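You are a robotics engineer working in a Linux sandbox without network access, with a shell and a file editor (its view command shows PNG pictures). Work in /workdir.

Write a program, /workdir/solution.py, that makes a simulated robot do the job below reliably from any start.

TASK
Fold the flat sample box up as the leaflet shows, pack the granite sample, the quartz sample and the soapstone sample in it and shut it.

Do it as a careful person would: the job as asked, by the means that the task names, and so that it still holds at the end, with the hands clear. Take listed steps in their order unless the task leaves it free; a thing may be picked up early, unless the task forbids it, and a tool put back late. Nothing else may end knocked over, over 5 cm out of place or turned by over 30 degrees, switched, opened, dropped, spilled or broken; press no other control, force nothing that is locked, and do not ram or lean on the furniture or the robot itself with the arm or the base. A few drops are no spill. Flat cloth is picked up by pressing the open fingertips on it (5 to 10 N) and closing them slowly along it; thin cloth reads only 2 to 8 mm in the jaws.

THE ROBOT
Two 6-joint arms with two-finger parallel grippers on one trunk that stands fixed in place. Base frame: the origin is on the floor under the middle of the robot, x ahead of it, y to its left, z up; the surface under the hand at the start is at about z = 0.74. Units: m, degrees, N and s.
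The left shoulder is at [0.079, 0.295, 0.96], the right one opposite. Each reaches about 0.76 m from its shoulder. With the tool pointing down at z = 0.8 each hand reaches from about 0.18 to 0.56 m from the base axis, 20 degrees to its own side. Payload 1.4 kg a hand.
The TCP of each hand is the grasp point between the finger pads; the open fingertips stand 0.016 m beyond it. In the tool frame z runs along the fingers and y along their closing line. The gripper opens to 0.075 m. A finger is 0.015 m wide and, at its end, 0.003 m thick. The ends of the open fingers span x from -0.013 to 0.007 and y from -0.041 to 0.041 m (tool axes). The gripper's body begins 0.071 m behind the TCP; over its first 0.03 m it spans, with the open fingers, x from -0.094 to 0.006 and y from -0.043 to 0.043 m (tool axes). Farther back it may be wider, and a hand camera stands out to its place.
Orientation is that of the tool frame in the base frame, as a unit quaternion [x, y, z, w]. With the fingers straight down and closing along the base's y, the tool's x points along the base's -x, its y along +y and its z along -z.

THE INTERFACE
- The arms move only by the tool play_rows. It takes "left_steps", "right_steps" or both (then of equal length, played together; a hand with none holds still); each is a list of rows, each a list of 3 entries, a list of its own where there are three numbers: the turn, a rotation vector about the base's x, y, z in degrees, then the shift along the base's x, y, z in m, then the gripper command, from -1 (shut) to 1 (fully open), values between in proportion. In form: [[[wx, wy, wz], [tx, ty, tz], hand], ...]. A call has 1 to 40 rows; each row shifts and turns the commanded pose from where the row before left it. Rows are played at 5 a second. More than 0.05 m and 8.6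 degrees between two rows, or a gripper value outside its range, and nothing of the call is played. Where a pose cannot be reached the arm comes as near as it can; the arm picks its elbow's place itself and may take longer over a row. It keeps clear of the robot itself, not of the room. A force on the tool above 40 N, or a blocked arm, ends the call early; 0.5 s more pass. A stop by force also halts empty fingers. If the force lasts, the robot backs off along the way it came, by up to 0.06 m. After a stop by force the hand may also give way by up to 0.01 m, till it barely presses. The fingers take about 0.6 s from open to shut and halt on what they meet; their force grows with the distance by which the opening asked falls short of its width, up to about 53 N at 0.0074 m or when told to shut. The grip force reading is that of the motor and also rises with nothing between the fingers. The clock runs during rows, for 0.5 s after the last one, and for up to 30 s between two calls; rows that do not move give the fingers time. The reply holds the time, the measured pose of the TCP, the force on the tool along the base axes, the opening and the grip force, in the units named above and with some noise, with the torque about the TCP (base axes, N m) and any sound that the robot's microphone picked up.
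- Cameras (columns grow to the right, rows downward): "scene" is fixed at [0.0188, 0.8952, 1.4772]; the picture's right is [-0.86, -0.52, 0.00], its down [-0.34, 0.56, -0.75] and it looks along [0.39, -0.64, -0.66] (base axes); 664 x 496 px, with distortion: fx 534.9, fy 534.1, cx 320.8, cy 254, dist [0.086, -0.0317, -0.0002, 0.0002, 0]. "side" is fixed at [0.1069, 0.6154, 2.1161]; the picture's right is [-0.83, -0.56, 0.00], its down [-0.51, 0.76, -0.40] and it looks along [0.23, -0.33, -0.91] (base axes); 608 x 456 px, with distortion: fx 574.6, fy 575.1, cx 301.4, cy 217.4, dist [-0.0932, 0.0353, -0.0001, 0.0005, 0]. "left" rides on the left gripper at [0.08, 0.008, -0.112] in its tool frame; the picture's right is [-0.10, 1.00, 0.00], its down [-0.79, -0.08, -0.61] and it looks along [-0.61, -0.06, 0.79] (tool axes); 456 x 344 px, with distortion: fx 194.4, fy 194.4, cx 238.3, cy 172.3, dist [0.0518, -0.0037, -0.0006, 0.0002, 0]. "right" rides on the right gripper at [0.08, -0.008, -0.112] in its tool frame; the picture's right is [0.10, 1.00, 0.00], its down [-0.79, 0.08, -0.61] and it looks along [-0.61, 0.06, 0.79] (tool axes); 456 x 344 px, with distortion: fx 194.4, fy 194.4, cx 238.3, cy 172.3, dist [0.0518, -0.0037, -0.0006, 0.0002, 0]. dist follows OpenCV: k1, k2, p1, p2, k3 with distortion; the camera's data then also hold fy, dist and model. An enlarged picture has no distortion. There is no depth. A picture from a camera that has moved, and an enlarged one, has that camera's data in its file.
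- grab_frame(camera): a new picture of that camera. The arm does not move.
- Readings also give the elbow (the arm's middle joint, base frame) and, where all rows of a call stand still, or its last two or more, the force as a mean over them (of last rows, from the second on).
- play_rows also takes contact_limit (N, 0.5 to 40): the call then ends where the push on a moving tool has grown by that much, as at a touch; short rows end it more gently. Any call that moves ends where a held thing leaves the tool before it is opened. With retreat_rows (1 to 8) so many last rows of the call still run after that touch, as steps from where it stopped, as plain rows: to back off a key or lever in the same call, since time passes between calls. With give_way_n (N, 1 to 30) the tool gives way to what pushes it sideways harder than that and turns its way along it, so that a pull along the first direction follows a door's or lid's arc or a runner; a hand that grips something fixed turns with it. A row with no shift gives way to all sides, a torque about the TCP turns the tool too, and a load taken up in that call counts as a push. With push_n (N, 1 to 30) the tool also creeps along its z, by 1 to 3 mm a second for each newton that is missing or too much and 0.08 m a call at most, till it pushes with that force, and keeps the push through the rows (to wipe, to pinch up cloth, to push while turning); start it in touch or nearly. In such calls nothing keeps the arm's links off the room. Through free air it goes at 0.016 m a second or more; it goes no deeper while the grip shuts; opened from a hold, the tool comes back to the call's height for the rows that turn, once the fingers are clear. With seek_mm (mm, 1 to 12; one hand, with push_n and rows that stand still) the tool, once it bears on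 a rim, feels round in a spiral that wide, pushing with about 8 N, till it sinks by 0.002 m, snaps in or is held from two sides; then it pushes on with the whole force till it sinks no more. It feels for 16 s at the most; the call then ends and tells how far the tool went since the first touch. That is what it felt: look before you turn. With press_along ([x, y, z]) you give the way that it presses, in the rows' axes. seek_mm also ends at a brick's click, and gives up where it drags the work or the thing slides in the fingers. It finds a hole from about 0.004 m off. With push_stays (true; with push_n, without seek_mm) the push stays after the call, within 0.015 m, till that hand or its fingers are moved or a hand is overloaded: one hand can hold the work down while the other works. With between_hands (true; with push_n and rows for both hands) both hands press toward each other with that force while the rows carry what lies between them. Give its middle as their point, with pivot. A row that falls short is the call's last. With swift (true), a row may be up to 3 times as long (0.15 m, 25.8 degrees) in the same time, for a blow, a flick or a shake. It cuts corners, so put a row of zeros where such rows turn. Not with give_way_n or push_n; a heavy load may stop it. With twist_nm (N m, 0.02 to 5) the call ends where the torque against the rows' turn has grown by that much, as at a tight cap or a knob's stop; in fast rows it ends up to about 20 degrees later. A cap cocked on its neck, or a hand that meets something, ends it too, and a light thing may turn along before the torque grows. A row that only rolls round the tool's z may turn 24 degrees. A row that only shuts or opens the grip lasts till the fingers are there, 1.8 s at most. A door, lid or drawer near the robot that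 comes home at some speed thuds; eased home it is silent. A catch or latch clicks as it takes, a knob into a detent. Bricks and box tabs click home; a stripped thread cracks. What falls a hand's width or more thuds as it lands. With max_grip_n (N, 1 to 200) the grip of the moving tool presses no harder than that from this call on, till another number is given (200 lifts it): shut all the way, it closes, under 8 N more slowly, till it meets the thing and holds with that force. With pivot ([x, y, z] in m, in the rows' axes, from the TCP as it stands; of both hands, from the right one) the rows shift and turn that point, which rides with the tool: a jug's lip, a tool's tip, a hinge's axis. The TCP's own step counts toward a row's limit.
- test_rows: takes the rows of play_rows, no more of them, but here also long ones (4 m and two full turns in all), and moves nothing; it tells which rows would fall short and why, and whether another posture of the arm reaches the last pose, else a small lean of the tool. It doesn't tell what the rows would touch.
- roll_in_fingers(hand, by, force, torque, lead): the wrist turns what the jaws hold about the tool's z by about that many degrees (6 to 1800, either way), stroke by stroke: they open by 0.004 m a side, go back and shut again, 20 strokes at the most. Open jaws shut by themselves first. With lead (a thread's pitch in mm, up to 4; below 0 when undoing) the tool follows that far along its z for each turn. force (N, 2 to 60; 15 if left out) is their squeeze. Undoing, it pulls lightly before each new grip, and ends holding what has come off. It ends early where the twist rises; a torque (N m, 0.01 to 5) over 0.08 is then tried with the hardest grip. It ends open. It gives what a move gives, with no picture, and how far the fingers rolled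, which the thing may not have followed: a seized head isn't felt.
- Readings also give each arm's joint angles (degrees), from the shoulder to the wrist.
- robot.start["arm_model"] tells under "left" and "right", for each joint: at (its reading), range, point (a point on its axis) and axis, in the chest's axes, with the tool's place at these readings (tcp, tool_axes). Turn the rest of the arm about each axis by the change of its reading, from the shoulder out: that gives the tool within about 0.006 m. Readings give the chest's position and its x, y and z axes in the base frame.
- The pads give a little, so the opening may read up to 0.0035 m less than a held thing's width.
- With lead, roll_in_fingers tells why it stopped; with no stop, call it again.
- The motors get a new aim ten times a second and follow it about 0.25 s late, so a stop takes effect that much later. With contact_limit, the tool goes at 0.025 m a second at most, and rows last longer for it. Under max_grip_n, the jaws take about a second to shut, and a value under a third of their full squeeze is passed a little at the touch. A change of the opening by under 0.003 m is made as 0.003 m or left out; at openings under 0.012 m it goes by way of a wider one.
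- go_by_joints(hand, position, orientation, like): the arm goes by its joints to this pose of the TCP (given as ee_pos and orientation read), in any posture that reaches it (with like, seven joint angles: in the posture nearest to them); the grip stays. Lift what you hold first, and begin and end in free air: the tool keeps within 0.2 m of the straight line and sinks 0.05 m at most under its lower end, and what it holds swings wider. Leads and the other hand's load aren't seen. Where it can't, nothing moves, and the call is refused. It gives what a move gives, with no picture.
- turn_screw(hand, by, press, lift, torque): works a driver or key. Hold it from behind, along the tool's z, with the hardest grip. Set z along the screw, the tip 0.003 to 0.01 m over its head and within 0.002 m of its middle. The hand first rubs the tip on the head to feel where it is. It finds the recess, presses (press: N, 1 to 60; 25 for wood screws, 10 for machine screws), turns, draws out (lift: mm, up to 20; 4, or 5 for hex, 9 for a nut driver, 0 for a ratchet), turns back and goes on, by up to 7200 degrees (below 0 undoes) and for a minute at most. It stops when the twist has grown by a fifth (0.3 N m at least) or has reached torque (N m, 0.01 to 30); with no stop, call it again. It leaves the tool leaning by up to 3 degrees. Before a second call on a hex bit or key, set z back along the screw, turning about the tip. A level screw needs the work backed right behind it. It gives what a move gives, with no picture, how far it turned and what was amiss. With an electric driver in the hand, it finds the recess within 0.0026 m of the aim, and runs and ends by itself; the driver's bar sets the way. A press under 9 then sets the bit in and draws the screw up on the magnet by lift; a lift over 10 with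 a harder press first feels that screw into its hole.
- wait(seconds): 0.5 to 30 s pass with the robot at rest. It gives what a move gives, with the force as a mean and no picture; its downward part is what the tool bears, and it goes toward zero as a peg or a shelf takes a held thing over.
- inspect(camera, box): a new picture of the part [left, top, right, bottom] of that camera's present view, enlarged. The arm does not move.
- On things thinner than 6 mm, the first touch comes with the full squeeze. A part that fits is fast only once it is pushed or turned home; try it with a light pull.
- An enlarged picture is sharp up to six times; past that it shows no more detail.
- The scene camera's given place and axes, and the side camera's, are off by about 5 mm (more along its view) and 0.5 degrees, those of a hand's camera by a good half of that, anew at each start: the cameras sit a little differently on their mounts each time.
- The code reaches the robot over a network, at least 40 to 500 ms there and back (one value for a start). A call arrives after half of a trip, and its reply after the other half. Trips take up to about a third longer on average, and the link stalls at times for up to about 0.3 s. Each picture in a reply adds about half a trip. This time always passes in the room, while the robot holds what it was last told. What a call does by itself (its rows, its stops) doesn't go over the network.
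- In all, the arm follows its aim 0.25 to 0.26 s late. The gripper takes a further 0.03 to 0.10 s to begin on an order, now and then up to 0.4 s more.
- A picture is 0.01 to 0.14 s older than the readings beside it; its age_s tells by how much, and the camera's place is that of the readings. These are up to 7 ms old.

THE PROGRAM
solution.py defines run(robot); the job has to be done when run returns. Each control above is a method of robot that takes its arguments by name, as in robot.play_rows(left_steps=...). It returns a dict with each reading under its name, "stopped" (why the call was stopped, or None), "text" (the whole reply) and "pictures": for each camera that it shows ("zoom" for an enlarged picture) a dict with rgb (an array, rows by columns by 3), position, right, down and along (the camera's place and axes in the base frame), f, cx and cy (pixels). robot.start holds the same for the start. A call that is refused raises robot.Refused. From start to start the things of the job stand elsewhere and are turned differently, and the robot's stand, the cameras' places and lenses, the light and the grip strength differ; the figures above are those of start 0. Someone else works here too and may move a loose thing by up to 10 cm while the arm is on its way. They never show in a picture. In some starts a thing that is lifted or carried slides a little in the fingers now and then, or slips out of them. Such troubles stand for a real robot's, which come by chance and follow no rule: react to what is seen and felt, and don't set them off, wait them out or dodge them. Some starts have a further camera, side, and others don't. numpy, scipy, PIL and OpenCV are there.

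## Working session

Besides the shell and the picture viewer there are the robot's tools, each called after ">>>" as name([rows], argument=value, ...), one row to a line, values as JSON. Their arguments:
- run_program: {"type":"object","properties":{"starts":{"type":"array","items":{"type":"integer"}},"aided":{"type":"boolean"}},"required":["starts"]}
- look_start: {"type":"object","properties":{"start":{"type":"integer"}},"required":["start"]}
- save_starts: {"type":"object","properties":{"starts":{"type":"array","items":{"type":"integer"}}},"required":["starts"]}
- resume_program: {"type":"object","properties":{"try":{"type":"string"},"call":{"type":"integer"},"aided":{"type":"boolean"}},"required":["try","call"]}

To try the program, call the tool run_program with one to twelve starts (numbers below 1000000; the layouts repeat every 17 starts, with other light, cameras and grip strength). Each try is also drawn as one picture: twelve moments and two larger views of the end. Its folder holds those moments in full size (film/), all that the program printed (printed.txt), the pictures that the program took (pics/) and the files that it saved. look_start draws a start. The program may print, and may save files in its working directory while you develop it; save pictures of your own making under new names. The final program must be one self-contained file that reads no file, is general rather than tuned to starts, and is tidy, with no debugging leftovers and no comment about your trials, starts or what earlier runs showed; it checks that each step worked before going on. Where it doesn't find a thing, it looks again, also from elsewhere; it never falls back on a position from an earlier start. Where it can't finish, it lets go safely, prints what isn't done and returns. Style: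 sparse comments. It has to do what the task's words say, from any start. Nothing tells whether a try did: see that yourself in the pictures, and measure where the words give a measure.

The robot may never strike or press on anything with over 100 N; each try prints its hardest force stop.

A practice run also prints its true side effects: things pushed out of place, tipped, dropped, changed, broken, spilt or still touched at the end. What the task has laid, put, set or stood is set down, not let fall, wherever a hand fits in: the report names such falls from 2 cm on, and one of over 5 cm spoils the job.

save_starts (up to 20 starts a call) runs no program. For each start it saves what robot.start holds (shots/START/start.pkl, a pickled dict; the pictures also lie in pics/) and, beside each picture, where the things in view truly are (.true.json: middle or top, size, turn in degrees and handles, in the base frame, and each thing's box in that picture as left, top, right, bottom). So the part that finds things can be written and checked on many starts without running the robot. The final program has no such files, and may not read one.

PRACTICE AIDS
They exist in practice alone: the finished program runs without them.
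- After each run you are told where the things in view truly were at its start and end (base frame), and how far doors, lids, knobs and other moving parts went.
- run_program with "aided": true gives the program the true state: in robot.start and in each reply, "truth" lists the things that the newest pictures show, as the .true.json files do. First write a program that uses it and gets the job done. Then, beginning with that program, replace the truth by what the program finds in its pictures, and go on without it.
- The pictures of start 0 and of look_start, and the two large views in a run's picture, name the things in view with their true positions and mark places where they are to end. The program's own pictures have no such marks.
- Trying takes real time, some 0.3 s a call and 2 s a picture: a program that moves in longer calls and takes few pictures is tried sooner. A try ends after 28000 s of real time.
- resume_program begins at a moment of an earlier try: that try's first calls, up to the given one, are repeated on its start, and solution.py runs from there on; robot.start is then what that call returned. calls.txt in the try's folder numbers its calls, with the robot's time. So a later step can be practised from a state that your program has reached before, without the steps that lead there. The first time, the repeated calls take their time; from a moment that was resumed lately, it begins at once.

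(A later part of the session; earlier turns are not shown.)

```bash
cd /workdir; cat src/d_vision.py src/e_world.py src/f_motion.py src/g_plan.py
```

```text
# ---------------------------------------------------------------- pictures

class View:
    """An undistorted picture with its pinhole camera."""

    def __init__(self, picture):
        self.f, self.centre = picture['f'], np.array([picture['cx'], picture['cy']])
        self.p = np.array(picture['position'], float)
        self.R = Rotation.from_matrix(np.c_[picture['right'], picture['down'], picture['along']]).as_matrix()
        rgb = np.ascontiguousarray(picture['rgb'][..., :3])
        self.size = np.array(rgb.shape[1::-1])
        self.blind = np.zeros(rgb.shape[:2], np.uint8)
        if picture.get('dist') is not None:
            K = np.array([[self.f, 0, self.centre[0]], [0, self.f, self.centre[1]], [0, 0, 1]])
            lens = K.copy()
            lens[1, 1] = picture.get('fy', self.f)
            maps = cv2.initUndistortRectifyMap(lens, np.array(picture['dist']), None, K, tuple(self.size), cv2.CV_32FC1)
            rgb = cv2.remap(rgb, *maps, cv2.INTER_CUBIC, borderMode=cv2.BORDER_REPLICATE)
            self.blind = cv2.remap(self.blind, *maps, cv2.INTER_NEAREST, borderValue=1)
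        self.rgb = rgb
        soft = cv2.GaussianBlur(rgb.astype(np.float32), (0, 0), .6)
        self.light = np.log(soft.mean(2) + 25)
        self.warmth = (soft[..., 0] - soft[..., 2]) / (soft.sum(2) + 120)

    def project(self, P):
        Q = (P - self.p) @ self.R
        return Q[..., :2] / np.maximum(Q[..., 2:], .01) * self.f + self.centre

    def rays(self, uv):
        return unit(np.c_[(uv - self.centre) / self.f, np.ones(len(uv))]) @ self.R.T

    def sample(self, image, uv):
        flat = uv.reshape(len(uv), -1, 2).astype(np.float32)
        values = cv2.remap(image, flat, None, cv2.INTER_LINEAR, borderMode=cv2.BORDER_REPLICATE)
        return values.reshape(uv.shape[:-1] + image.shape[2:])

    def sees(self, P):
        uv = self.project(P)
        ok = ((P - self.p) @ self.R[:, 2] > .03) & (uv > 3).all(-1) & (uv < self.size - 4).all(-1)
        i = np.clip(uv, 0, self.size - 1).astype(int)
        return ok & (self.blind[i[..., 1], i[..., 0]] == 0)

    def cover(self, blocks, pad):
        for block in blocks:
            depth = (block - self.p) @ self.R[:, 2]
            if depth.max() > .02:
                hull = cv2.convexHull(np.clip(self.project(block), -9000, 9000).astype(np.int32))
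                cv2.fillConvexPoly(self.blind, hull, 1)
                cv2.polylines(self.blind, [hull], True, 1, int(2 * pad * self.f / max(depth.mean(), .1)) + 1)

    def across(self, P, along, outward):
        """Picture normals of edges, and how a shift of their points shows along those."""
        uv = self.project(P)
        t = unit(self.project(P + along * 1e-4) - uv + 1e-9)
        n = np.c_[t[:, 1], -t[:, 0]]
        Q = (P - self.p) @ self.R
        gain = np.c_[n, -(n * Q[:, :2]).sum(1) / Q[:, 2]] @ self.R.T * (self.f / Q[:, 2:])
        flip = np.where((gain * outward).sum(1) < 0, -1, 1)[:, None]
        return uv, n * flip, gain * flip


def peaks(response, offsets, reach):
    """Best peak of each row near offset zero: its place and strength."""
    j = (response[:, 1:-1] * np.exp(-.5 * (offsets[1:-1] / reach[:, None]) ** 2)).argmax(1) + 1
    i = np.arange(len(j))
    a, b, c = response[i, j - 1], response[i, j], response[i, j + 1]
    fine = np.clip((a - c) / np.minimum(a - 2 * b + c, -1e-6), -1, 1) / 2
    return offsets[j] + fine * (offsets[1] - offsets[0]), b


def finger_outline(hand, opening):
    """Silhouette of the gripper as its own camera sees it: points, directions, outward normals."""
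    g, k = opening * 500, -SIDE[hand]
    lines = [((-.45, -k * 22, -71.5), (-.45, -k * 6, -71.5), (0, 0, 1))]
    for s in (1, -1):
        lines += [((-14.75, s * g, 4), (-37.1, s * g, -30), (-1, 0, 1)),
                  ((7, s * (g + 1.44), 12), (7, s * (g + 4.86), -6), (0, s, 0)),
                  ((7, s * (g + 7.77), -18), (7, s * (g + 17.84), -42), (0, s, 0)),
                  ((4.25, s * (g + 1.2), 16), (4.25, s * (g + 1.8), 16), (0, 0, 1))]
    a, b, n = np.repeat(np.array(lines), 5, 0).transpose(1, 0, 2)
    return (a + (b - a) * np.tile(np.linspace(0, 1, 5), len(lines))[:, None]) / 1000, unit(b - a), n


# ---------------------------------------------------------------- estimation

class World:
    """Kalman estimate of the arms' and cameras' errors together with the state of the box."""
    SLOT = {'left': 0, 'right': 15, 'scene': 30, 'side': 36}
    BOX = 42
    JITTER = np.r_[[.0008] * 3, np.radians([.2] * 3)]

    def __init__(self, arms, postures):
        self.arms = arms
        self.x = np.zeros(self.BOX + 5 + len(NAMES))
        arm = np.r_[np.radians([.7, 1, 1.3, 3, 1.8, 1.8]), [.006] * 3, [.0035] * 3, np.radians([.3] * 3)]
        fixed = np.r_[[.007] * 3, np.radians([.5] * 3)]
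        root = np.diag(np.r_[arm, arm, fixed, fixed, np.full(5 + len(NAMES), 1e-4)])
        for hand, q in postures.items():
            k = self.SLOT[hand]
            p, _, P, A = arms[hand].chain(q)
            root[k + 6:k + 9, k:k + 6] = -np.cross(A, p - P).T * arm[:6]
        self.cov = root @ root.T
        self.x[self.BOX + 2] = TABLE

    @property
    def box(self):
        return Box(self.x[self.BOX:])

    def loosen(self, index, sigma, value=None):
        i = self.BOX + index
        if value is not None:
            self.x[i] = value
            self.cov[i, :] = self.cov[:, i] = 0
        self.cov[i, i] += sigma ** 2

    def disturb(self, shift=.006, yaw=3.):
        for i, sigma in ((0, shift), (1, shift), (5, np.radians(yaw))):
            self.loosen(i, sigma)

    def expect(self, name, deg, sigma):
        self.loosen(5 + PANEL[name], np.radians(sigma), np.radians(deg))

    def put(self, p, yaw, shift=.01, turn=3.):
        for i, (value, sigma) in enumerate(zip([p[0], p[1], TABLE, 0, 0, np.radians(yaw)],
                                               [shift, shift, 1e-4, 1e-4, 1e-4, np.radians(turn)])):
            self.loosen(i, sigma, value)

    def tool(self, hand, q, x=None):
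        """True pose of the tool, from joint angles that already allow for sag and play."""
        e = (self.x if x is None else x)[self.SLOT[hand]:]
        p, R = self.arms[hand].fk(q + e[:6])
        return p + e[6:9], R

    def joints(self, hand, p, R):
        e = self.x[self.SLOT[hand]:]
        q, margin = self.arms[hand].ik(p - e[6:9], R)
        return q - e[:6], margin - np.degrees(abs(e[3]))

    def camera(self, view, x):
        e = x[self.SLOT[view.name]:]
        p, R = view.mount
        if view.name not in SIDE:
            return p + e[:3], rexp(e[3:6]) @ R
        tp, tR = self.tool(view.name, view.postures[view.name][0], x)
        return tp + tR @ (p + e[9:12]), tR @ rexp(e[12:15]) @ R

    def aim(self, view):
        """Give the view its estimated camera pose and mask the arms out."""
        view.p, view.R = self.camera(view, self.x)
        for hand, (q, opening) in view.postures.items():
            p, R = self.tool(hand, q)
            own = hand == view.name
            view.cover([b @ R.T + p for b in hand_blocks(opening)[:7 if own else 9]], .003 if own else .008)
            if not own:
                view.cover(self.arms[hand].link_blocks(q), .012)
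        return view

    def sensitivity(self, view):
        G = np.zeros((6, len(self.x)))
        p, R = self.camera(view, self.x)
        k = self.SLOT[view.name]
        for i in range(k, k + (15 if view.name in SIDE else 6)):
            x = self.x.copy()
            x[i] += 1e-5
            p1, R1 = self.camera(view, x)
            G[:, i] = np.r_[p1 - p, rlog(R1 @ R.T)] / 1e-5
        return G

    def fit_mount(self, view, opening):
        """Find the hand camera on its mount from the outline of the fingers in a mean picture."""
        P, along, out = finger_outline(view.name, opening)
        k = slice(self.SLOT[view.name] + 9, self.SLOT[view.name] + 15)
        prior, e = np.linalg.inv(self.cov[k, k]), self.x[k].copy()
        for reach in (14, 10, 6, 3, 2):
            view.p, view.R = view.mount[0] + e[:3], rexp(e[3:]) @ view.mount[1]
            uv, n, gain = view.across(P, along, out)
            s = np.arange(-reach - 1, reach + 1.1, .5)
            f = np.exp(view.sample(view.light, uv[:, None] + s[:, None] * n[:, None]))
            off, strength = peaks(f[:, 4:] - f[:, :-4], s[2:-2], np.full(len(P), 2. * reach))
            J, d = -np.c_[gain, np.cross(P - view.p, gain)], np.zeros(6)
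            for scale in (reach, reach / 2, reach / 3, reach / 3):
                w = (strength > 12) / (1 + ((off - J @ d) / scale) ** 2) ** 2 / 4
                info = J.T @ (J * w[:, None])
                d = np.linalg.solve(info + prior, J.T @ (w * off) - prior @ (e - self.x[k]))
            e += d
        if w.mean() > .1:
            self.x[k], self.cov[k, k] = e, np.linalg.inv(info + prior)

    def fit(self, views, stages=(2.5, 1.6, .9, .45, .2, .05)):
        """Pull the estimate onto the card's edges in the views; tells the share of edges found."""
        n = len(self.x)
        cov = np.zeros((n + 6 * len(views),) * 2)
        cov[:n, :n] = self.cov
        cov[n:, n:] = np.diag(np.concatenate([self.JITTER ** 2 * (1 if v.name in SIDE else .01) for v in views]))
        start = np.r_[self.x, np.zeros(6 * len(views))]
        prior, y = np.linalg.inv(cov), start.copy()
        gains = [self.sensitivity(v) for v in views]
        for stage in stages:
            box, rows = Box(y[self.BOX:n]), []
            for k, (view, G) in enumerate(zip(views, gains)):
                jitter = slice(n + 6 * k, n + 6 * k + 6)
                p, R = self.camera(view, y)
                view.p, view.R = p + y[jitter][:3], rexp(y[jitter][3:]) @ R
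                edges = Edges(view, box)
                J = np.zeros((len(edges.P), len(y)))
                J[:, :n], J[:, jitter] = edges.by_camera @ G, edges.by_camera
                J[:, self.BOX:n] = edges.by_box
                reach = stage * np.sqrt(((J @ cov) * J).sum(1)) + 2.5 * edges.sigma
                rows.append((J, reach, edges.sigma, *edges.search(reach)))
            J, reach, sigma, off, found = (np.concatenate(c) for c in zip(*rows))
            d = np.zeros(len(y))
            for share in (.8, .5, .3, .2, .2):
                w = found / (1 + ((off - J @ d) / np.maximum(share * reach, 1.5 * sigma)) ** 2) ** 2
                info = J.T @ (J * (w / (4 * sigma ** 2))[:, None])
                d = np.linalg.solve(info + prior, J.T @ (w * off / (4 * sigma ** 2)) - prior @ (y - start))
            y += d
        self.x, self.cov = y[:n], np.linalg.inv(info + prior)[:n, :n]
        self.cov = (self.cov + self.cov.T) / 2
        return (w > .4).sum() / max(len(w), 1)


class Edges:
    """The pieces of the card's rim that a view should show."""

    def __init__(self, view, box):
        R = box.Rs[RIM_PANEL]
        P, out = box.rim(), np.einsum('nij,nj->ni', R, RIM_NORMAL)
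        ray = unit(P - view.p)
        face = R[:, :, 2] * -np.sign((R[:, :, 2] * ray).sum(1))[:, None]
        P = P + face * THICK / 2
        along = np.cross(out, face)
        ok = view.sees(P) & ((RIM_HINGE == 0) | (abs(box.state[5 + RIM_HINGE]) > .5)) & (abs((along * ray).sum(1)) < .95)
        ok[ok] = box.depth(view.p, unit(P[ok] - view.p)) > norm(P[ok] - view.p) - .004
        self.view, self.index = view, np.flatnonzero(ok)
        self.P, out, face, along = P[ok], out[ok], face[ok], along[ok]
        self.uv, self.n, gain = view.across(self.P, along, out)
        self.half = view.project(self.P + along * RIM_HALF[ok, None]) - self.uv
        self.cut = np.maximum(-(gain * face).sum(1) * THICK, 0) * (RIM_HINGE[ok] == 0)
        scale = norm(gain)
        self.free = np.isinf(box.depth(view.p, view.rays(self.uv + self.n * (self.cut + .0035 * scale)[:, None])))
        self.sigma = np.hypot(.35, scale * np.where(RIM_HINGE[ok] == 0, .0005, .001))
        self.by_camera = -np.c_[gain, np.cross(self.P - view.p, gain)]
        turns = (np.cross(self.P[:, None] - box.pivots, gain[:, None]) * box.axes).sum(2) * CARRIED_BY[RIM_PANEL[ok]]
        self.by_box = np.c_[gain, np.cross(self.P - box.p, gain), turns[:, 1:]]

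    def response(self, span):
        s = np.arange(-span - 1.5, span + 1.6, .5)
        uv = (self.uv[:, None, None] + s[:, None, None] * self.n[:, None, None]
              + np.linspace(-1, 1, 4)[:, None] * self.half[:, None, None])
        warmth, light = (self.view.sample(image, uv).mean(2) for image in (self.view.warmth, self.view.light))
        clear = self.view.sample(self.view.blind, uv[:, 3:-3, 0]) == 0
        dw, dl = warmth[:, :-6] - warmth[:, 6:], light[:, :-6] - light[:, 6:]
        inner = np.where(self.cut[:, None] > 1, dl, abs(dl)) / .12
        return s[3:-3], np.where(self.free[:, None], dw / .04, inner) * clear

    def search(self, reach):
        if not len(reach):
            return reach, reach
        offsets, response = self.response(np.ceil(min(reach.max(), 80)))
        off, strength = peaks(response * (abs(offsets) < reach[:, None] + 1), offsets, reach)
        return off, (strength > 1) * 1.


# ---------------------------------------------------------------- motion

OPEN = 0.075


def fingertip(side, gap, x=0.):
    """Inner corner of a fingertip in the tool frame."""
    return np.array([x, side * gap / 2, TIP])


class Way:
    """A true pose of the tool, with its opening and the pushes that it is to give."""

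    def __init__(self, R, point, at=(0, 0, 0), gap=None, pushes=()):
        self.R, self.p, self.gap, self.pushes = R, point - R @ at, gap, pushes

    def moved(self, shift, gap=None):
        return Way(self.R, self.p + shift, gap=self.gap if gap is None else gap)


class Hand:
    """Turns true poses into commands for a soft arm, and its readings into joint angles."""

    def __init__(self, start, name):
        self.name, self.arm = name, Arm(start, name)
        self.lead, self.load, self.asked = np.zeros(6), np.zeros(6), OPEN
        self.read(start)
        self.halt()
        camera = View(start['pictures'][name])
        p, R = self.pose
        self.mount = R.T @ (camera.p - p), R.T @ camera.R

    def read(self, reply):
        if self.name + '_ee_pos' in reply:
            R = Rotation.from_quat(reply[self.name + '_orientation']).as_matrix()
            self.pose = np.array(reply[self.name + '_ee_pos']), R
            self.q = (self.arm.ik(*self.pose)[0] + np.radians(reply[self.name + '_joint angles'])[self.arm.joints]) / 2
            self.gap, self.squeeze = reply[self.name + '_opening'], reply[self.name + '_gripper_force']
            self.force = np.array(reply[self.name + '_contact_force'])

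    def halt(self):
        self.aim, self.goal, self.load = self.q.copy(), self.q.copy(), np.zeros(6)
        self.trim = np.zeros(6)

    @property
    def posture(self):
        lag = self.goal - self.q
        load = self.load + SERVO * (lag - np.clip(lag, -FRICTION / 2, FRICTION / 2))
        return self.q + self.arm.sag(self.q) - PLAY * self.lead - GEAR * load

    def command(self, q, pushes=()):
        self.load = self.arm.torque(q, pushes)
        goal = q - self.arm.sag(q) + GEAR * self.load
        self.lead = np.clip(self.lead + (goal - self.goal) / np.radians(.15), -1, 1)
        self.goal = goal
        return goal + self.load / SERVO + (.9 * FRICTION + PLAY) * self.lead + self.trim

    def step(self, q):
        (p0, R0), (p1, R1) = self.arm.fk(self.aim), self.arm.fk(q)
        self.aim = q
        return np.degrees(rlog(R1 @ R0.T)), p1 - p0


class Body:
    """The robot's two hands and its cameras."""

    def __init__(self, robot):
        self.robot = robot
        self.hands = {name: Hand(robot.start, name) for name in SIDE}
        self.fixed = {name: View(picture) for name, picture in robot.start['pictures'].items() if name not in SIDE}
        self.world = World({n: h.arm for n, h in self.hands.items()}, {n: h.posture for n, h in self.hands.items()})

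    def call(self, control, **arguments):
        reply = getattr(self.robot, control)(**arguments)
        for hand in self.hands.values():
            hand.read(reply)
        return reply

    def here(self, name):
        hand = self.hands[name]
        p, R = self.world.tool(name, hand.posture)
        return Way(R, p, gap=hand.asked)

    def play(self, aims, pace=.02, turn=6., **options):
        """Play joint aims and openings, as many for each hand; tells whether all were played."""
        rows = {name: [] for name in aims}
        for row in zip(*aims.values()):
            moves = [self.hands[name].step(q) for name, (q, _) in zip(aims, row)]
            n = int(max(max(norm(w) / turn, norm(d) / pace) for w, d in moves)) + 1
            for name, (_, gap), (w, d) in zip(aims, row, moves):
                hand = self.hands[name]
                gaps = np.linspace(hand.asked, hand.asked if gap is None else np.clip(gap, 0, OPEN), n + 1)[1:]
                rows[name] += [[(w / n).tolist(), (d / n).tolist(), float(2 * g / OPEN - 1)] for g in gaps]
                hand.asked = gaps[-1]
        total = len(next(iter(rows.values())))
        for part in np.array_split(np.arange(total), (total + 39) // 40):
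            reply = self.call('play_rows', **{name + '_steps': rows[name][part[0]:part[-1] + 1] for name in rows}, **options)
            if reply['stopped'] or any('out of reach' in key for key in reply):
                for name in SIDE if reply['stopped'] else rows:
                    self.hands[name].halt()
                return False
        return True

    def follow(self, paths, **options):
        aims = {}
        for name, ways in paths.items():
            aims[name] = []
            for way in ways:
                q, margin = self.world.joints(name, way.p, way.R)
                if margin < -3:
                    raise Trouble('the %s hand cannot reach its work' % name)
                aims[name].append((q, way))
        return self.play({name: [(self.hands[name].command(q, way.pushes), way.gap) for q, way in aims[name]]
                          for name in aims}, **options)

    def glide(self, name, way, step=.012, **options):
        """Move on a straight line, easing the pushes in."""
        here = self.here(name)
        w = rlog(way.R @ here.R.T)
        n = int(max(norm(way.p - here.p) / step, norm(w) / .1)) + 1
        ways = [Way(rexp(w * t) @ here.R, here.p + (way.p - here.p) * t, gap=way.gap, pushes=way.pushes)
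                for t in np.linspace(0, 1, n + 1)[1:]]
        return self.follow({name: ways}, **options)

    def settle(self, name, way, tolerance=.0008):
        """Work the friction's lag out of a pose in free air."""
        hand = self.hands[name]
        self.glide(name, way)
        for _ in range(3):
            here = self.here(name)
            if norm(here.p - way.p) + .05 * norm(rlog(here.R @ way.R.T)) < tolerance:
                break
            miss = self.world.joints(name, way.p, way.R)[0] - hand.posture
            off = abs(miss) > np.radians(.07)
            stuck = off & (miss * hand.lead > 0)
            hand.trim += np.clip(miss, -.02, .02) * np.where(stuck, 1, .5 * off)
            hand.lead = np.where(off, np.sign(miss), hand.lead)
            self.follow({name: [way]})

    def jaws(self, name, gap, rows=1, **options):
        return self.play({name: [(self.hands[name].aim, gap)] * rows}, **options)

    def view(self, name, picture):
        view = View(picture)
        view.name = name
        view.mount = self.hands[name].mount if name in SIDE else (self.fixed[name].p, self.fixed[name].R)
        view.postures = {n: (h.posture, h.gap) for n, h in self.hands.items()}
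        return self.world.aim(view)

    def picture(self, name, around=None):
        """A picture of a camera, enlarged to the given points if there are any."""
        if around is None:
            return self.view(name, self.call('grab_frame', camera=name)['pictures'][name])
        camera = self.fixed[name]
        uv = camera.project(around)
        low, high = np.clip(uv.min(0) - 12, 0, camera.size - 60), np.clip(uv.max(0) + 12, 60, camera.size)
        reply = self.call('inspect', camera=name, box=[int(v) for v in np.r_[low, np.maximum(high, low + 60)]])
        return self.view(name, reply['pictures']['zoom'])
# ---------------------------------------------------------------- clearance and travel

class Planner(Body):
    """Keeps the arms off the table, the card, the other things and each other."""

    def solid(self, name, q, gap):
        p, R = self.world.tool(name, q)
        centres, radii = self.hands[name].arm.link_balls(q)
        points = (SHUT_CLOUD + CLOUD_SPREAD * gap) @ R.T + p
        return np.vstack([points, centres]), np.r_[np.zeros(len(points)), radii]

    def standing(self, name):
        return self.solid(name, self.hands[name].posture, self.hands[name].gap)

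    def clearance(self, solid, box, other=None, working=False, skip=()):
        """Least distance to anything; the fingers of a working hand may touch the card and the table."""
        P, r = solid
        n = len(SHUT_CLOUD)
        body = np.r_[SHUT_CLOUD[:, 2] < -.05 if working else np.ones(n, bool), np.ones(len(P) - n, bool)]
        card = box.distance(P[body], skip) - r[body]
        moving = np.r_[:n, n + 8:len(P)]
        mount = norm(np.maximum(P[moving][:, ::2] - [.14, .93], 0)) - r[moving]
        least = min(card.min(), (P[body, 2] - r[body]).min() - TABLE, mount.min(), (self.room.distance(P) - r).min(),
                    (cdist(P[:n], P[n:n + 6]) - r[n:n + 6]).min())
        if other is not None:
            least = min(least, (cdist(P, other[0]) - r[:, None] - other[1]).min() - .025)
        return least

    def rate(self, name, ways, boxes, other=None, skip=(), enough=-9.):
        """How comfortably a hand can take these poses: 1 is ample, below 0 it cannot."""
        joints = [self.world.joints(name, way.p, way.R) for way in ways]
        worth = min(1., min(margin for _, margin in joints) / 12)
        for (q, _), way, box in zip(joints, ways, itertools.cycle(boxes)):
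            if worth > enough:
                worth = min(worth, self.clearance(self.solid(name, q, way.gap), box, other, True, skip) / .015)
        return worth

    def travel(self, name, way):
        """Go through free air, by way of higher poses where the direct way is not clear."""
        hand, box, other = self.hands[name], self.world.box, self.standing(OTHER[name])
        gap = max(hand.gap, hand.asked if way.gap is None else way.gap)
        ends = [hand.posture, self.world.joints(name, way.p, way.R)[0]]

        def free(q):
            return self.clearance(self.solid(name, q, gap), box, other)

        def between(stops):
            return [a + (b - a) * t for a, b in zip(stops, stops[1:])
                    for t in np.linspace(0, 1, int(abs(b - a).max() / .08) + 2)[1:]]

        def raised(q, by):
            return q - np.radians(by) * np.array([0, 1, .3, -1.3 if q[3] + np.radians(by) < 1.2 else 0, 0, 0])

        routes = [ends] + [[ends[0], raised(ends[0], a), raised(ends[1], b), ends[1]]
                           for a, b in ((6, 6), (12, 12), (4, 20), (20, 4), (20, 20), (30, 30), (42, 42))]
        for base in (ends[0][0], ends[1][0], (ends[0][0] + ends[1][0]) / 2):
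            for roll in (ends[0][5], ends[1][5]):
                high = np.r_[base, np.radians([-10, 85, 55, 90]), roll]
                routes.append([ends[0], raised(ends[0], 15), high, raised(ends[1], 15), ends[1]])
        floor = [free(q) - .003 for q in ends]
        best = None
        for route in routes:
            qs = between(route)
            spare = min(free(q) - min(.025, *[f + .04 * abs(q - e).max() for f, e in zip(floor, ends)]) for q in qs)
            if best is None or spare > best[0]:
                best = spare, qs
            if spare > 0:
                break
        if best[0] < -.02:
            raise Trouble('the %s hand finds no free way' % name)
        if not self.play({name: [(hand.command(q), way.gap) for q in best[1]]}, pace=.04, turn=8):
            raise Trouble('the %s hand was stopped on its way' % name)
```

```bash
cd /workdir; cat mk.sh lg; cat dev/wrap.py dev/tools.py
```

```text
#!/bin/bash
cd /workdir; (for f in src/*.py; do cat $f; echo; echo; done; cat dev/wrap.py dev/tools.py -) > solution.py; python3 -m py_compile solution.py
#!/bin/bash
sed 's/np.float64//g; s/; the commanded pose is now the measured one//; s/ (the readings are from after the stop)//' $(ls -d /workdir/runs/* | tail -1)/log.txt | grep -v "play_rows   {'stops so far" | if [ -n "$2" ]; then sed 's/front=[0-9]* top=[0-9]* inner=[0-9]* //; s/[lr][fb]e=[0-9]* *//g'; else cat; fi | cut -c1-${1:-230}


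# ================================================================ development harness
import pickle, glob, sys, io, traceback, time
np.set_printoptions(precision=4,suppress=True,linewidth=200)
LOG=open('log.txt','w')
def log(*a): print(*a,file=LOG,flush=True)
def fmt(v,n=1): return '['+' '.join('%.*f'%(n,x) for x in np.ravel(v))+']'
TRUE_NAME={'flap':'lid flap','front':'front wall','top':'wall top','inner':'inner wall','back':'back wall','left':'left side','right':'right side','left wing':'left lid wing','right wing':'right lid wing'}
class Proxy:
    def __init__(s,robot):
        s.r=robot; s.start=robot.start; s.Refused=robot.Refused; s.n=0; s.T={}; s.fresh={}; s.clock=0; s.note(robot.start)
    def note(s,r):
        if 'truth' in r:
            s.fresh={t['name'].replace('flat sample box ',''):t for t in r['truth']}; s.T.update(s.fresh)
        s.clock=r.get('clock',getattr(s,'clock',0))
    def __getattr__(s,name):
        if name.startswith('_'): raise AttributeError(name)
        def f(**k):
            s.n+=1; r=getattr(s.r,name)(**k); s.note(r)
            odd={a:b for a,b in r.items() if a not in s.start and a not in('truth','pictures') and not any(w in a for w in('stops so far','stopped','allow a turn','taken','times;','mean force','mean_force'))}
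            if r.get('stopped') or odd: log('   #%d'%s.n,name,'STOP' if r.get('stopped') else '',str(r.get('stopped') or '')[:160],str(odd)[:260])
            for line in r.get('text','').split('\n'):
                if any(w in line.lower() for w in ('click','sound','heard','thud','crack','snap')): log('   #%d'%s.n,'SOUND',line[:200])
            return r
        return f
    def angles(s): return {n:s.T[TRUE_NAME.get(n,n)]['now'] for n in NAMES[1:] if 'now' in s.T.get(TRUE_NAME.get(n,n),{})}
def short(d): return ' '.join('%s=%.0f'%(''.join(w[0] for w in n.split()) if ' ' in n else n,a) for n,a in d.items() if abs(a)>.9)
class _P(pickle.Pickler):
    def persistent_id(s,o):
        if isinstance(o,Proxy): return 'robot'
        if isinstance(o,type) and globals().get(o.__name__) is o and o.__name__ not in('Rotation','cKDTree'): return o.__name__
    def reducer_override(s,o):
        c=type(o)
        if not isinstance(o,(type,Proxy)) and globals().get(c.__name__) is c and hasattr(o,'__dict__') and c.__name__ not in('Rotation','cKDTree'):
            import copyreg; return copyreg._reconstructor,(c,object,None),o.__dict__
        return NotImplemented
class _U(pickle.Unpickler):
    def persistent_load(s,i): return s.robot if i=='robot' else globals()[i]
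def checkpoint(B,tag):
    r=B.robot; _P(open('ck_%d.pkl'%r.n,'wb')).dump((B,r.n,r.T,list(r.start))); log('== checkpoint',tag,'call',r.n,'t',r.clock,'|',short(r.angles()))
def restore(robot,run,n):
    u=_U(open(glob.glob('/workdir/runs/%s*/ck_%d.pkl'%(run,n))[0],'rb')); u.robot=robot
    B,robot.n,T,keys=u.load(); robot.T={**T,**robot.T}; robot.start={**dict.fromkeys(keys),**robot.start}; return B
def dump(o,name): _P(open(name,'wb')).dump(o)
def travel0(B,h,way,gap=None):
    H=B.hands[h]; q1=B.world.joints(h,way.p,way.R)[0]; q0=H.posture
    B.play({h:[(H.command(q0+(q1-q0)*t),way.gap) for t in np.linspace(0,1,int(abs(q1-q0).max()/.08)+2)[1:]]},pace=.045,turn=8)
def look0(B,cams,tag=''):
    box=B.world.box; V=[B.picture(c,None if c in SIDE else box.rim()) for c in cams if c in SIDE or c in B.fixed]
    s=B.world.fit(V); box=B.world.box; t=B.robot.T['flat sample box']
    log('look',tag,cams,'%.2f'%s,'box err',fmt((box.p-t['centre'])[:2]*1000),'yaw %.1f'%(box.yaw-t['yaw']),short(box.angle)); return V
def boot(robot):
    B=Body(robot); W=B.world; t=robot.T['flat sample box']; W.put(t['centre'],t['yaw'],.002,1)
    for h in SIDE: W.fit_mount(B.view(h,robot.start['pictures'][h]),B.hands[h].gap)
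    travel0(B,'right',Way(DOWN,np.array([.28,-.3,.98]))); box=W.box
    for u,v,a,tl in((0,-.02,0,0),(-.05,.1,50,20),(.03,.08,-50,-20),(0,.1,170,10)):
        R=rot(X,tl)@rot(Z,a)@DOWN; p=box.at(u,v,.13)
        if W.joints('left',p,R)[1]<3: continue
        travel0(B,'left',Way(R,p)); look0(B,['left']+(['scene','side'] if a==50 else []))
    return B
def state(B,h,tag,at=None,pic=True):
    r=B.robot; w=B.here(h); box=B.world.box; H=B.hands[h]
    if pic: B.picture('scene',w.p+grid(*[(-.05,.05)]*3))
    t=r.T['flat sample box']
    log(tag,'#%d'%r.n,'tips',*[fmt((w.p+w.R@fingertip(s,H.gap)-box.p)@box.R*1000) for s in(1,-1)],'gap %.1f sq %.0f'%(H.gap*1000,H.squeeze),'F',fmt(H.force@box.R,0),'|',short(r.angles()),fmt(np.array(t['centre'])*1000,0),t['yaw'],t['tilt'])
class Room0:
    def __init__(s,T):
        b=T['stone sample board']; s.c=np.array(b['centre']); s.R=rot(Z,b['yaw'])
    def distance(s,P):
        return norm(np.maximum(abs((P-s.c)@s.R)-[.12,.0625,.028],0))
def sync(B,names=None):
    for n,a in B.robot.angles().items():
        if names is None or n in names: B.world.expect(n,a,1.5)
def best(B,options,boxes,other=None,skip=()):
    top=(-9,None)
    for cost,h,ways,tag in options:
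        w=B.rate(h,ways,boxes,other,skip,top[0]+cost)-cost
        if w>top[0]: top=(w,h,ways,tag)
    log('best %.2f'%top[0],top[1],top[3]); return top[1:]
def pinch_way(box,name,uv,d,k,gap,press=0,back=0):
    R=box.Rs[PANEL[name]]; R=frame(R@np.r_[d,0],k*R[:,2])
    return Way(R,box.on(name,*uv)-R[:,2]*back,gap=gap,pushes=[(TIP*Z,-Z*press)])
def rise(B,h,d=.06):
    w=B.here(h); B.glide(h,w.moved(Z*d),step=.02)
def holds(box,spots,force,wide=True):
    out=[]
    for (u,v),lean,az,k in itertools.product(spots,(0,15,28) if wide else (10,25,40,52),range(0,360,30),(1,-1)):
        if lean==0 and k<0: continue
        d=box.R@[cos(az),sin(az),0]; z=d*sin(lean)-Z*cos(lean); across=np.cross(Z,d)
        R=frame(z,k*(across if wide else np.cross(z,across))); gap=.07 if wide else 0
        tip=np.array([.007*np.sign(-R[2,0])*(abs(R[2,0])>.05),.003*np.sign(-R[2,1])*(not wide),TIP])
        out.append((lean/300,Way(R,box.at(u,v,THICK),at=tip,gap=gap,pushes=[(tip,-Z*force)]),(u,v,lean,az,k)))
    return out
def swept(B,h,ways):
    S=[B.solid(h,B.world.joints(h,w.p,w.R)[0],w.gap) for w in ways]; P=np.vstack([s[0] for s in S]); r=np.concatenate([s[1] for s in S])
    _,i=np.unique(np.c_[np.round(P/.02),r],axis=0,return_index=True); return P[i],r[i]
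def brace(B,h,options,other,boxes):
    t0=time.time(); O=[]
    for cost,w,tag in options:
        m=B.world.joints(h,w.p,w.R)[1]
        if m>3: O.append((min(1,m/12)-cost,cost,w,tag))
    O.sort(key=lambda o:-o[0]); top=(-9,None,None)
    for bound,cost,w,tag in O:
        if bound<=top[0]: break
        c=np.array([[0,0,0],[-.045,0,-.08],[.05,0,-.115]])@w.R.T+w.p
        if ((cdist(c,other[0])-other[1]).min()-.04)/.015-cost<=top[0]: continue
        rim=boxes[0].rim(); rim=rim[rim[:,2]>TABLE+.012]; fd=finger_distance((rim-w.p)@w.R,w.gap).min()/.015
        if fd-cost<=top[0]: continue
        v=B.rate(h,[w]*len(boxes),boxes,other,(),top[0]+cost); v=min(v,fd)-cost
        if v>top[0]: top=(v,w,tag)
    log('brace',h,'%.2f'%top[0],top[2],len(O),'%.1fs'%(time.time()-t0)); return top[1]
def press(B,h,w):
    B.travel(h,w.moved(Z*.05)); B.glide(h,w.moved(Z*.008)); B.follow({h:[w.moved(0*Z),w,w]},pace=.01)
def track(B,h,ways,every=2,tag=None,extra=None,most=6,gain=.6,**kw):
    H=B.hands[h]; extra=np.zeros(3) if extra is None else extra
    for i in range(0,len(ways),every):
        part=[Way(w.R,w.p,gap=w.gap,pushes=list(w.pushes)+[(Z*TIP,extra)]) for w in ways[i:i+every]]; ok=B.follow({h:part},**kw); w=part[-1]
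        here=B.here(h); box=B.world.box; miss=w.p+w.R@Z*TIP-here.p-here.R@Z*TIP
        if tag: log(tag,i,'miss',fmt(miss@box.R*1000),'gap %.1f/%.1f sq %.0f'%(H.gap*1000,H.asked*1000,H.squeeze),'extra',fmt(extra@box.R),short({n:a for n,a in B.robot.angles().items() if n in WATCH}))
        if not ok: log('not ok')
        p,R,P,A=H.arm.chain(H.q); J=np.cross(A,p+R@Z*TIP-P)
        extra=extra+gain*np.linalg.solve(J.T@(J/SERVO[:,None]),miss); extra*=min(1,most/max(norm(extra),1e-9))
    return extra
WATCH=('front','top','inner')
def posed(box,p,yaw):
    s=box.state.copy(); s[:2]=p[:2]; s[5]=np.radians(yaw); return Box(s)
def drag(B,goal,yaw):
    W=B.world; box=W.box; O=[]; T=np.linspace(0,1,5)
    path=lambda box,T:[posed(box,box.p[:2]+(goal-box.p[:2])*t,box.yaw+(yaw-box.yaw)*t) for t in T]
    grip=lambda b,name,sk,k,gap: pinch_way(b,name,(SIDE[name]*.134,0),(-SIDE[name]*cos(sk),sin(sk)),k,gap)
    for h,name,sk,k in itertools.product(SIDE,SIDE,(0,20,-20),(1,-1)): O.append((abs(sk)/100+(h=='right')*.05,h,[grip(b,name,sk,k,.003) for b in path(box,T)],(name,sk,k)))
    h,_,t=best(B,O,path(box,T)); w=grip(box,*t,.03); B.travel(h,w.moved(Z*.05)); B.glide(h,w); B.jaws(h,0,max_grip_n=35)
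    B.follow({h:[grip(b,*t,0) for b in path(box,np.linspace(0,1,14)[1:])]}); B.jaws(h,.03,max_grip_n=200); rise(B,h); W.put(goal,yaw); look0(B,[h,'scene'])
def ear_ways(box,name,lean,tilt,angles):
    wall=name.split()[0]; s=SIDE[wall]; e=-1 if 'front' in name else 1; k=-s*e; k*=int(np.sign(frame(-Z,-k*s*box.u)[:,0]@box.v*-e)); inward=-s*box.u; out=e*box.v
    H0=box.folded({wall:86}).on(wall,s*.125,e*.0786); R=rot(box.u,lean)@rot(box.v,tilt)@frame(-Z,k*inward); ways=[]
    for a in angles:
        b=.036*sin(a)+.002*(a>90); g=max(0,b+np.interp(a,(120,155),(.01,.002)))
        f=(inward*cos(a)-out*sin(a))*np.interp(a,(0,60,120,150),(0,1.3,1.3,0))
        ways.append(Way(R,H0+inward*b+out*.036*cos(a),at=[0,k*g/2,.004],gap=g,pushes=[(fingertip(k,g),f)]))
    return ways
def wrap_ear(B,h,name,t):
    W=B.world; w=ear_ways(W.box,name,*t,[-35])[0]; B.travel(h,w.moved(Z*.05)); W.disturb(.003,1); look0(B,[h]); box=W.box
    B.settle(h,ear_ways(box,name,*t,[-35])[0],.002); track(B,h,ear_ways(box,name,*t,np.linspace(-25,158,18)),6,'ear',pace=.012); state(B,h,'over'); B.call('wait',seconds=2)
    B.follow({h:ear_ways(box,name,*t,np.linspace(145,60,7))}); rise(B,h,.05); W.expect(name,85,6); state(B,h,'done '+name)
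PARK={'left':Way(DOWN,np.array([.25,.5,.95])),'right':Way(DOWN,np.array([.28,-.3,.95]))}
DEPTH={'left':.0428,'right':.0428,'left wing':.034,'right wing':.034,'flap':.034,'inner':.0447}
def pry_edge(name,th):
    L=DEPTH[name]; a=OPEN-.006-L
    e=np.array([a+L*cos(th)+.0015*sin(th),L*sin(th)-.0015*cos(th)-.0015]); return np.degrees(np.arctan2(e[1],e[0])),norm(e)
def pry_way(box,name,along,skew,k,tau,gap,up=0,N=0,T=0*Z,ask=None,seat=0,P=0):
    piv,ax,out=box.folded({'top':0} if name=='inner' else {}).hinge(name); piv=piv+ax*along-out*.003*(name=='inner'); a=OPEN-.006-DEPTH[name]
    R=rot(ax,tau)@rot(out,skew)@frame(-Z,k*out); x=.007*np.sign(-R[2,0])*min(1,abs(skew)/3)
    inner,outer=fingertip(-k,gap,x),fingertip(k,gap,x)
    return Way(R,piv-out*a+Z*(.0015+up),at=inner+[0,-k*.003*np.clip(tau/5,0,1),0],gap=gap if ask is None else ask,pushes=[(inner,-Z*N-T),(outer,T-Z*seat-out*P)])
def pry(B,h,name,t,stages=((36,13),(78,13))):
    W=B.world; H=B.hands[h]; robot=B.robot; edge=lambda th: pry_edge(name,th); way=lambda *a,**k: pry_way(box,name,*t,*a,**k); box=W.box
    B.travel(h,way(-2.3,OPEN,.08)); W.disturb(); look0(B,[h]); box=W.box
    B.glide(h,way(-2.3,OPEN,.015)); look0(B,[h]); box=W.box; ax=box.hinge(name)[1]; lift=lambda th,T: rot(ax,th)@Z*T
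    B.settle(h,way(-2.3,OPEN,.004))
    B.follow({h:[way(-2.3,OPEN,0,3,seat=3),way(-2.3,OPEN,0,16,seat=8)]},pace=.01)
    rest=0; top=0
    for goal,squeeze in stages:
        for attempt in range(3):
            g0=edge(rest)[0]+2.3
            B.jaws(h,0,max_grip_n=squeeze+(0,-3,2)[attempt]); seen=[(H.gap,H.squeeze)]; th=rest
            while th<goal:
                ths=th+np.arange(1,7); ways=[way(edge(t)[0]-g0,edge(t)[1]*cos(g0),0,25,lift(t,6*min(1,(t-rest)/4)),0,P=8*min(1,(t-rest)/6)) for t in ths]
                B.follow({h:ways},pace=.01); seen.append((H.gap,H.squeeze))
                if H.gap<seen[0][0]-(edge(rest)[1]-edge(ths[-1])[1])-.007: break
                th=ths[-1]
            top=max(top,th)
            state(B,h,'top'); B.follow({h:[way(edge(th)[0]-g0,OPEN,0,18)]},max_grip_n=200)
            B.follow({h:[way(t,OPEN,0,12) for t in np.linspace(edge(th)[0]-g0,-2.3,4)[1:]]+[way(-2.3,OPEN,0,16,seat=6)]})
            state(B,h,'%s stage %d got %d %s'%(name,goal,th,' '.join('%.1f/%.0f'%(g*1000,s) for g,s in seen)))
            rest=robot.angles()[name]+(robot.angles()['top'] if name=='inner' else 0)
            if top>=goal-7: break
    B.follow({h:[way(-2.3,OPEN,0)]}); H.trim*=0; rise(B,h)
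def front_ways(box,sk,k,states):
    out=[];bs=[]
    for f,b,t,m,F in states:
        bx=box.folded({'front':f,'top':b/2,'inner':b/2}); R=rot(box.u,t)@rot(box.v,sk)@frame(-Z,k*box.v)
        p=bx.on('inner',0,-.161,-.002); apex=bx.on('front',0,-.1253,-.0015); n=bx.Rs[PANEL['inner']][:,2]
        g=np.clip(((p-apex)@box.v+m)/cos(t),0,OPEN)
        out.append(Way(R,p,at=fingertip(k,g),gap=g,pushes=[(fingertip(k,g),n*F)])); bs.append(bx)
    return out,bs
def keyed(keys,steps):
    keys=np.array(keys,float); return [a+(b-a)*t for a,b,n in zip(keys,keys[1:],steps) for t in np.linspace(0,1,n+1)[1:]]

def plane_ways(box,sk,k,side,keys):
    out=[]
    for v,z,t,g,fv,fz,av in keys:
        R=rot(box.u,t)@rot(box.v,sk)@frame(-Z,k*box.v); at=fingertip(side*k,g/1000)
        out.append(Way(R,box.at(0,v/1000,z/1000),at=at,gap=g/1000,pushes=[(at,box.R@[0,fv,fz]),(fingertip(-side*k,g/1000),box.v*av)]))
    return out
def arc(angles,t,g,F): return [(-81.5-37*cos(a)-1.5*sin(a),1.5+37*sin(a)-1.5*cos(a),t,g,F(a)*sin(a),F(a)*cos(a),0) for a in angles]
def over(b,r,t,m):
    H2=np.array([-81.5+6*sin(b/2),45.3+6*cos(b/2)]); d=np.array([sin(b),cos(b)]); n=np.array([cos(b),-sin(b)]); p=H2+r*d-1.5*n
    g=max(0,(p[0]+83+m)/cos(t)); F=5*(.25*b-4)/(r+3)*n+2*d*(b<100); zA=p[1]-g*sin(t)
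    av=max(0,(230-(F[0]*p[1]-F[1]*(p[0]+81.5)))/max(zA,30))*(m<4)
    return (*p,t,g,*F,av)
LIFT=[(-179,.6,12,55,0,-6,0),(-173,.6,12,55,6,-6,0),(-173,1,12,55,5,0,0),(-172,8,14,55,5,.6,0),(-169,20,18,55,4.8,.6,0),(-160,38,22,55,4.5,.3,0),(-146,55,24,55,4,.3,0),(-131,66,24,55,3.5,.5,0)]
UNDER=[(-180,8,32,0,0,0,0),(-150,8,32,0,1,0,0),(-122,9,32,0,3,0,0)]
PUSH=arc(np.arange(20,91,10),32,0,lambda a:1.5+4.2*a/90)
ROUND=[PUSH[-1],(-83,45,32,0,5,1,0),(-80,52,32,8,4.5,0,0),over(45,8,32,10),over(68,16,32,10),over(90,22,30,10),over(105,27,23,3),over(125,30,13,0),over(150,32,5,0),over(170,33,2,-1)]
```

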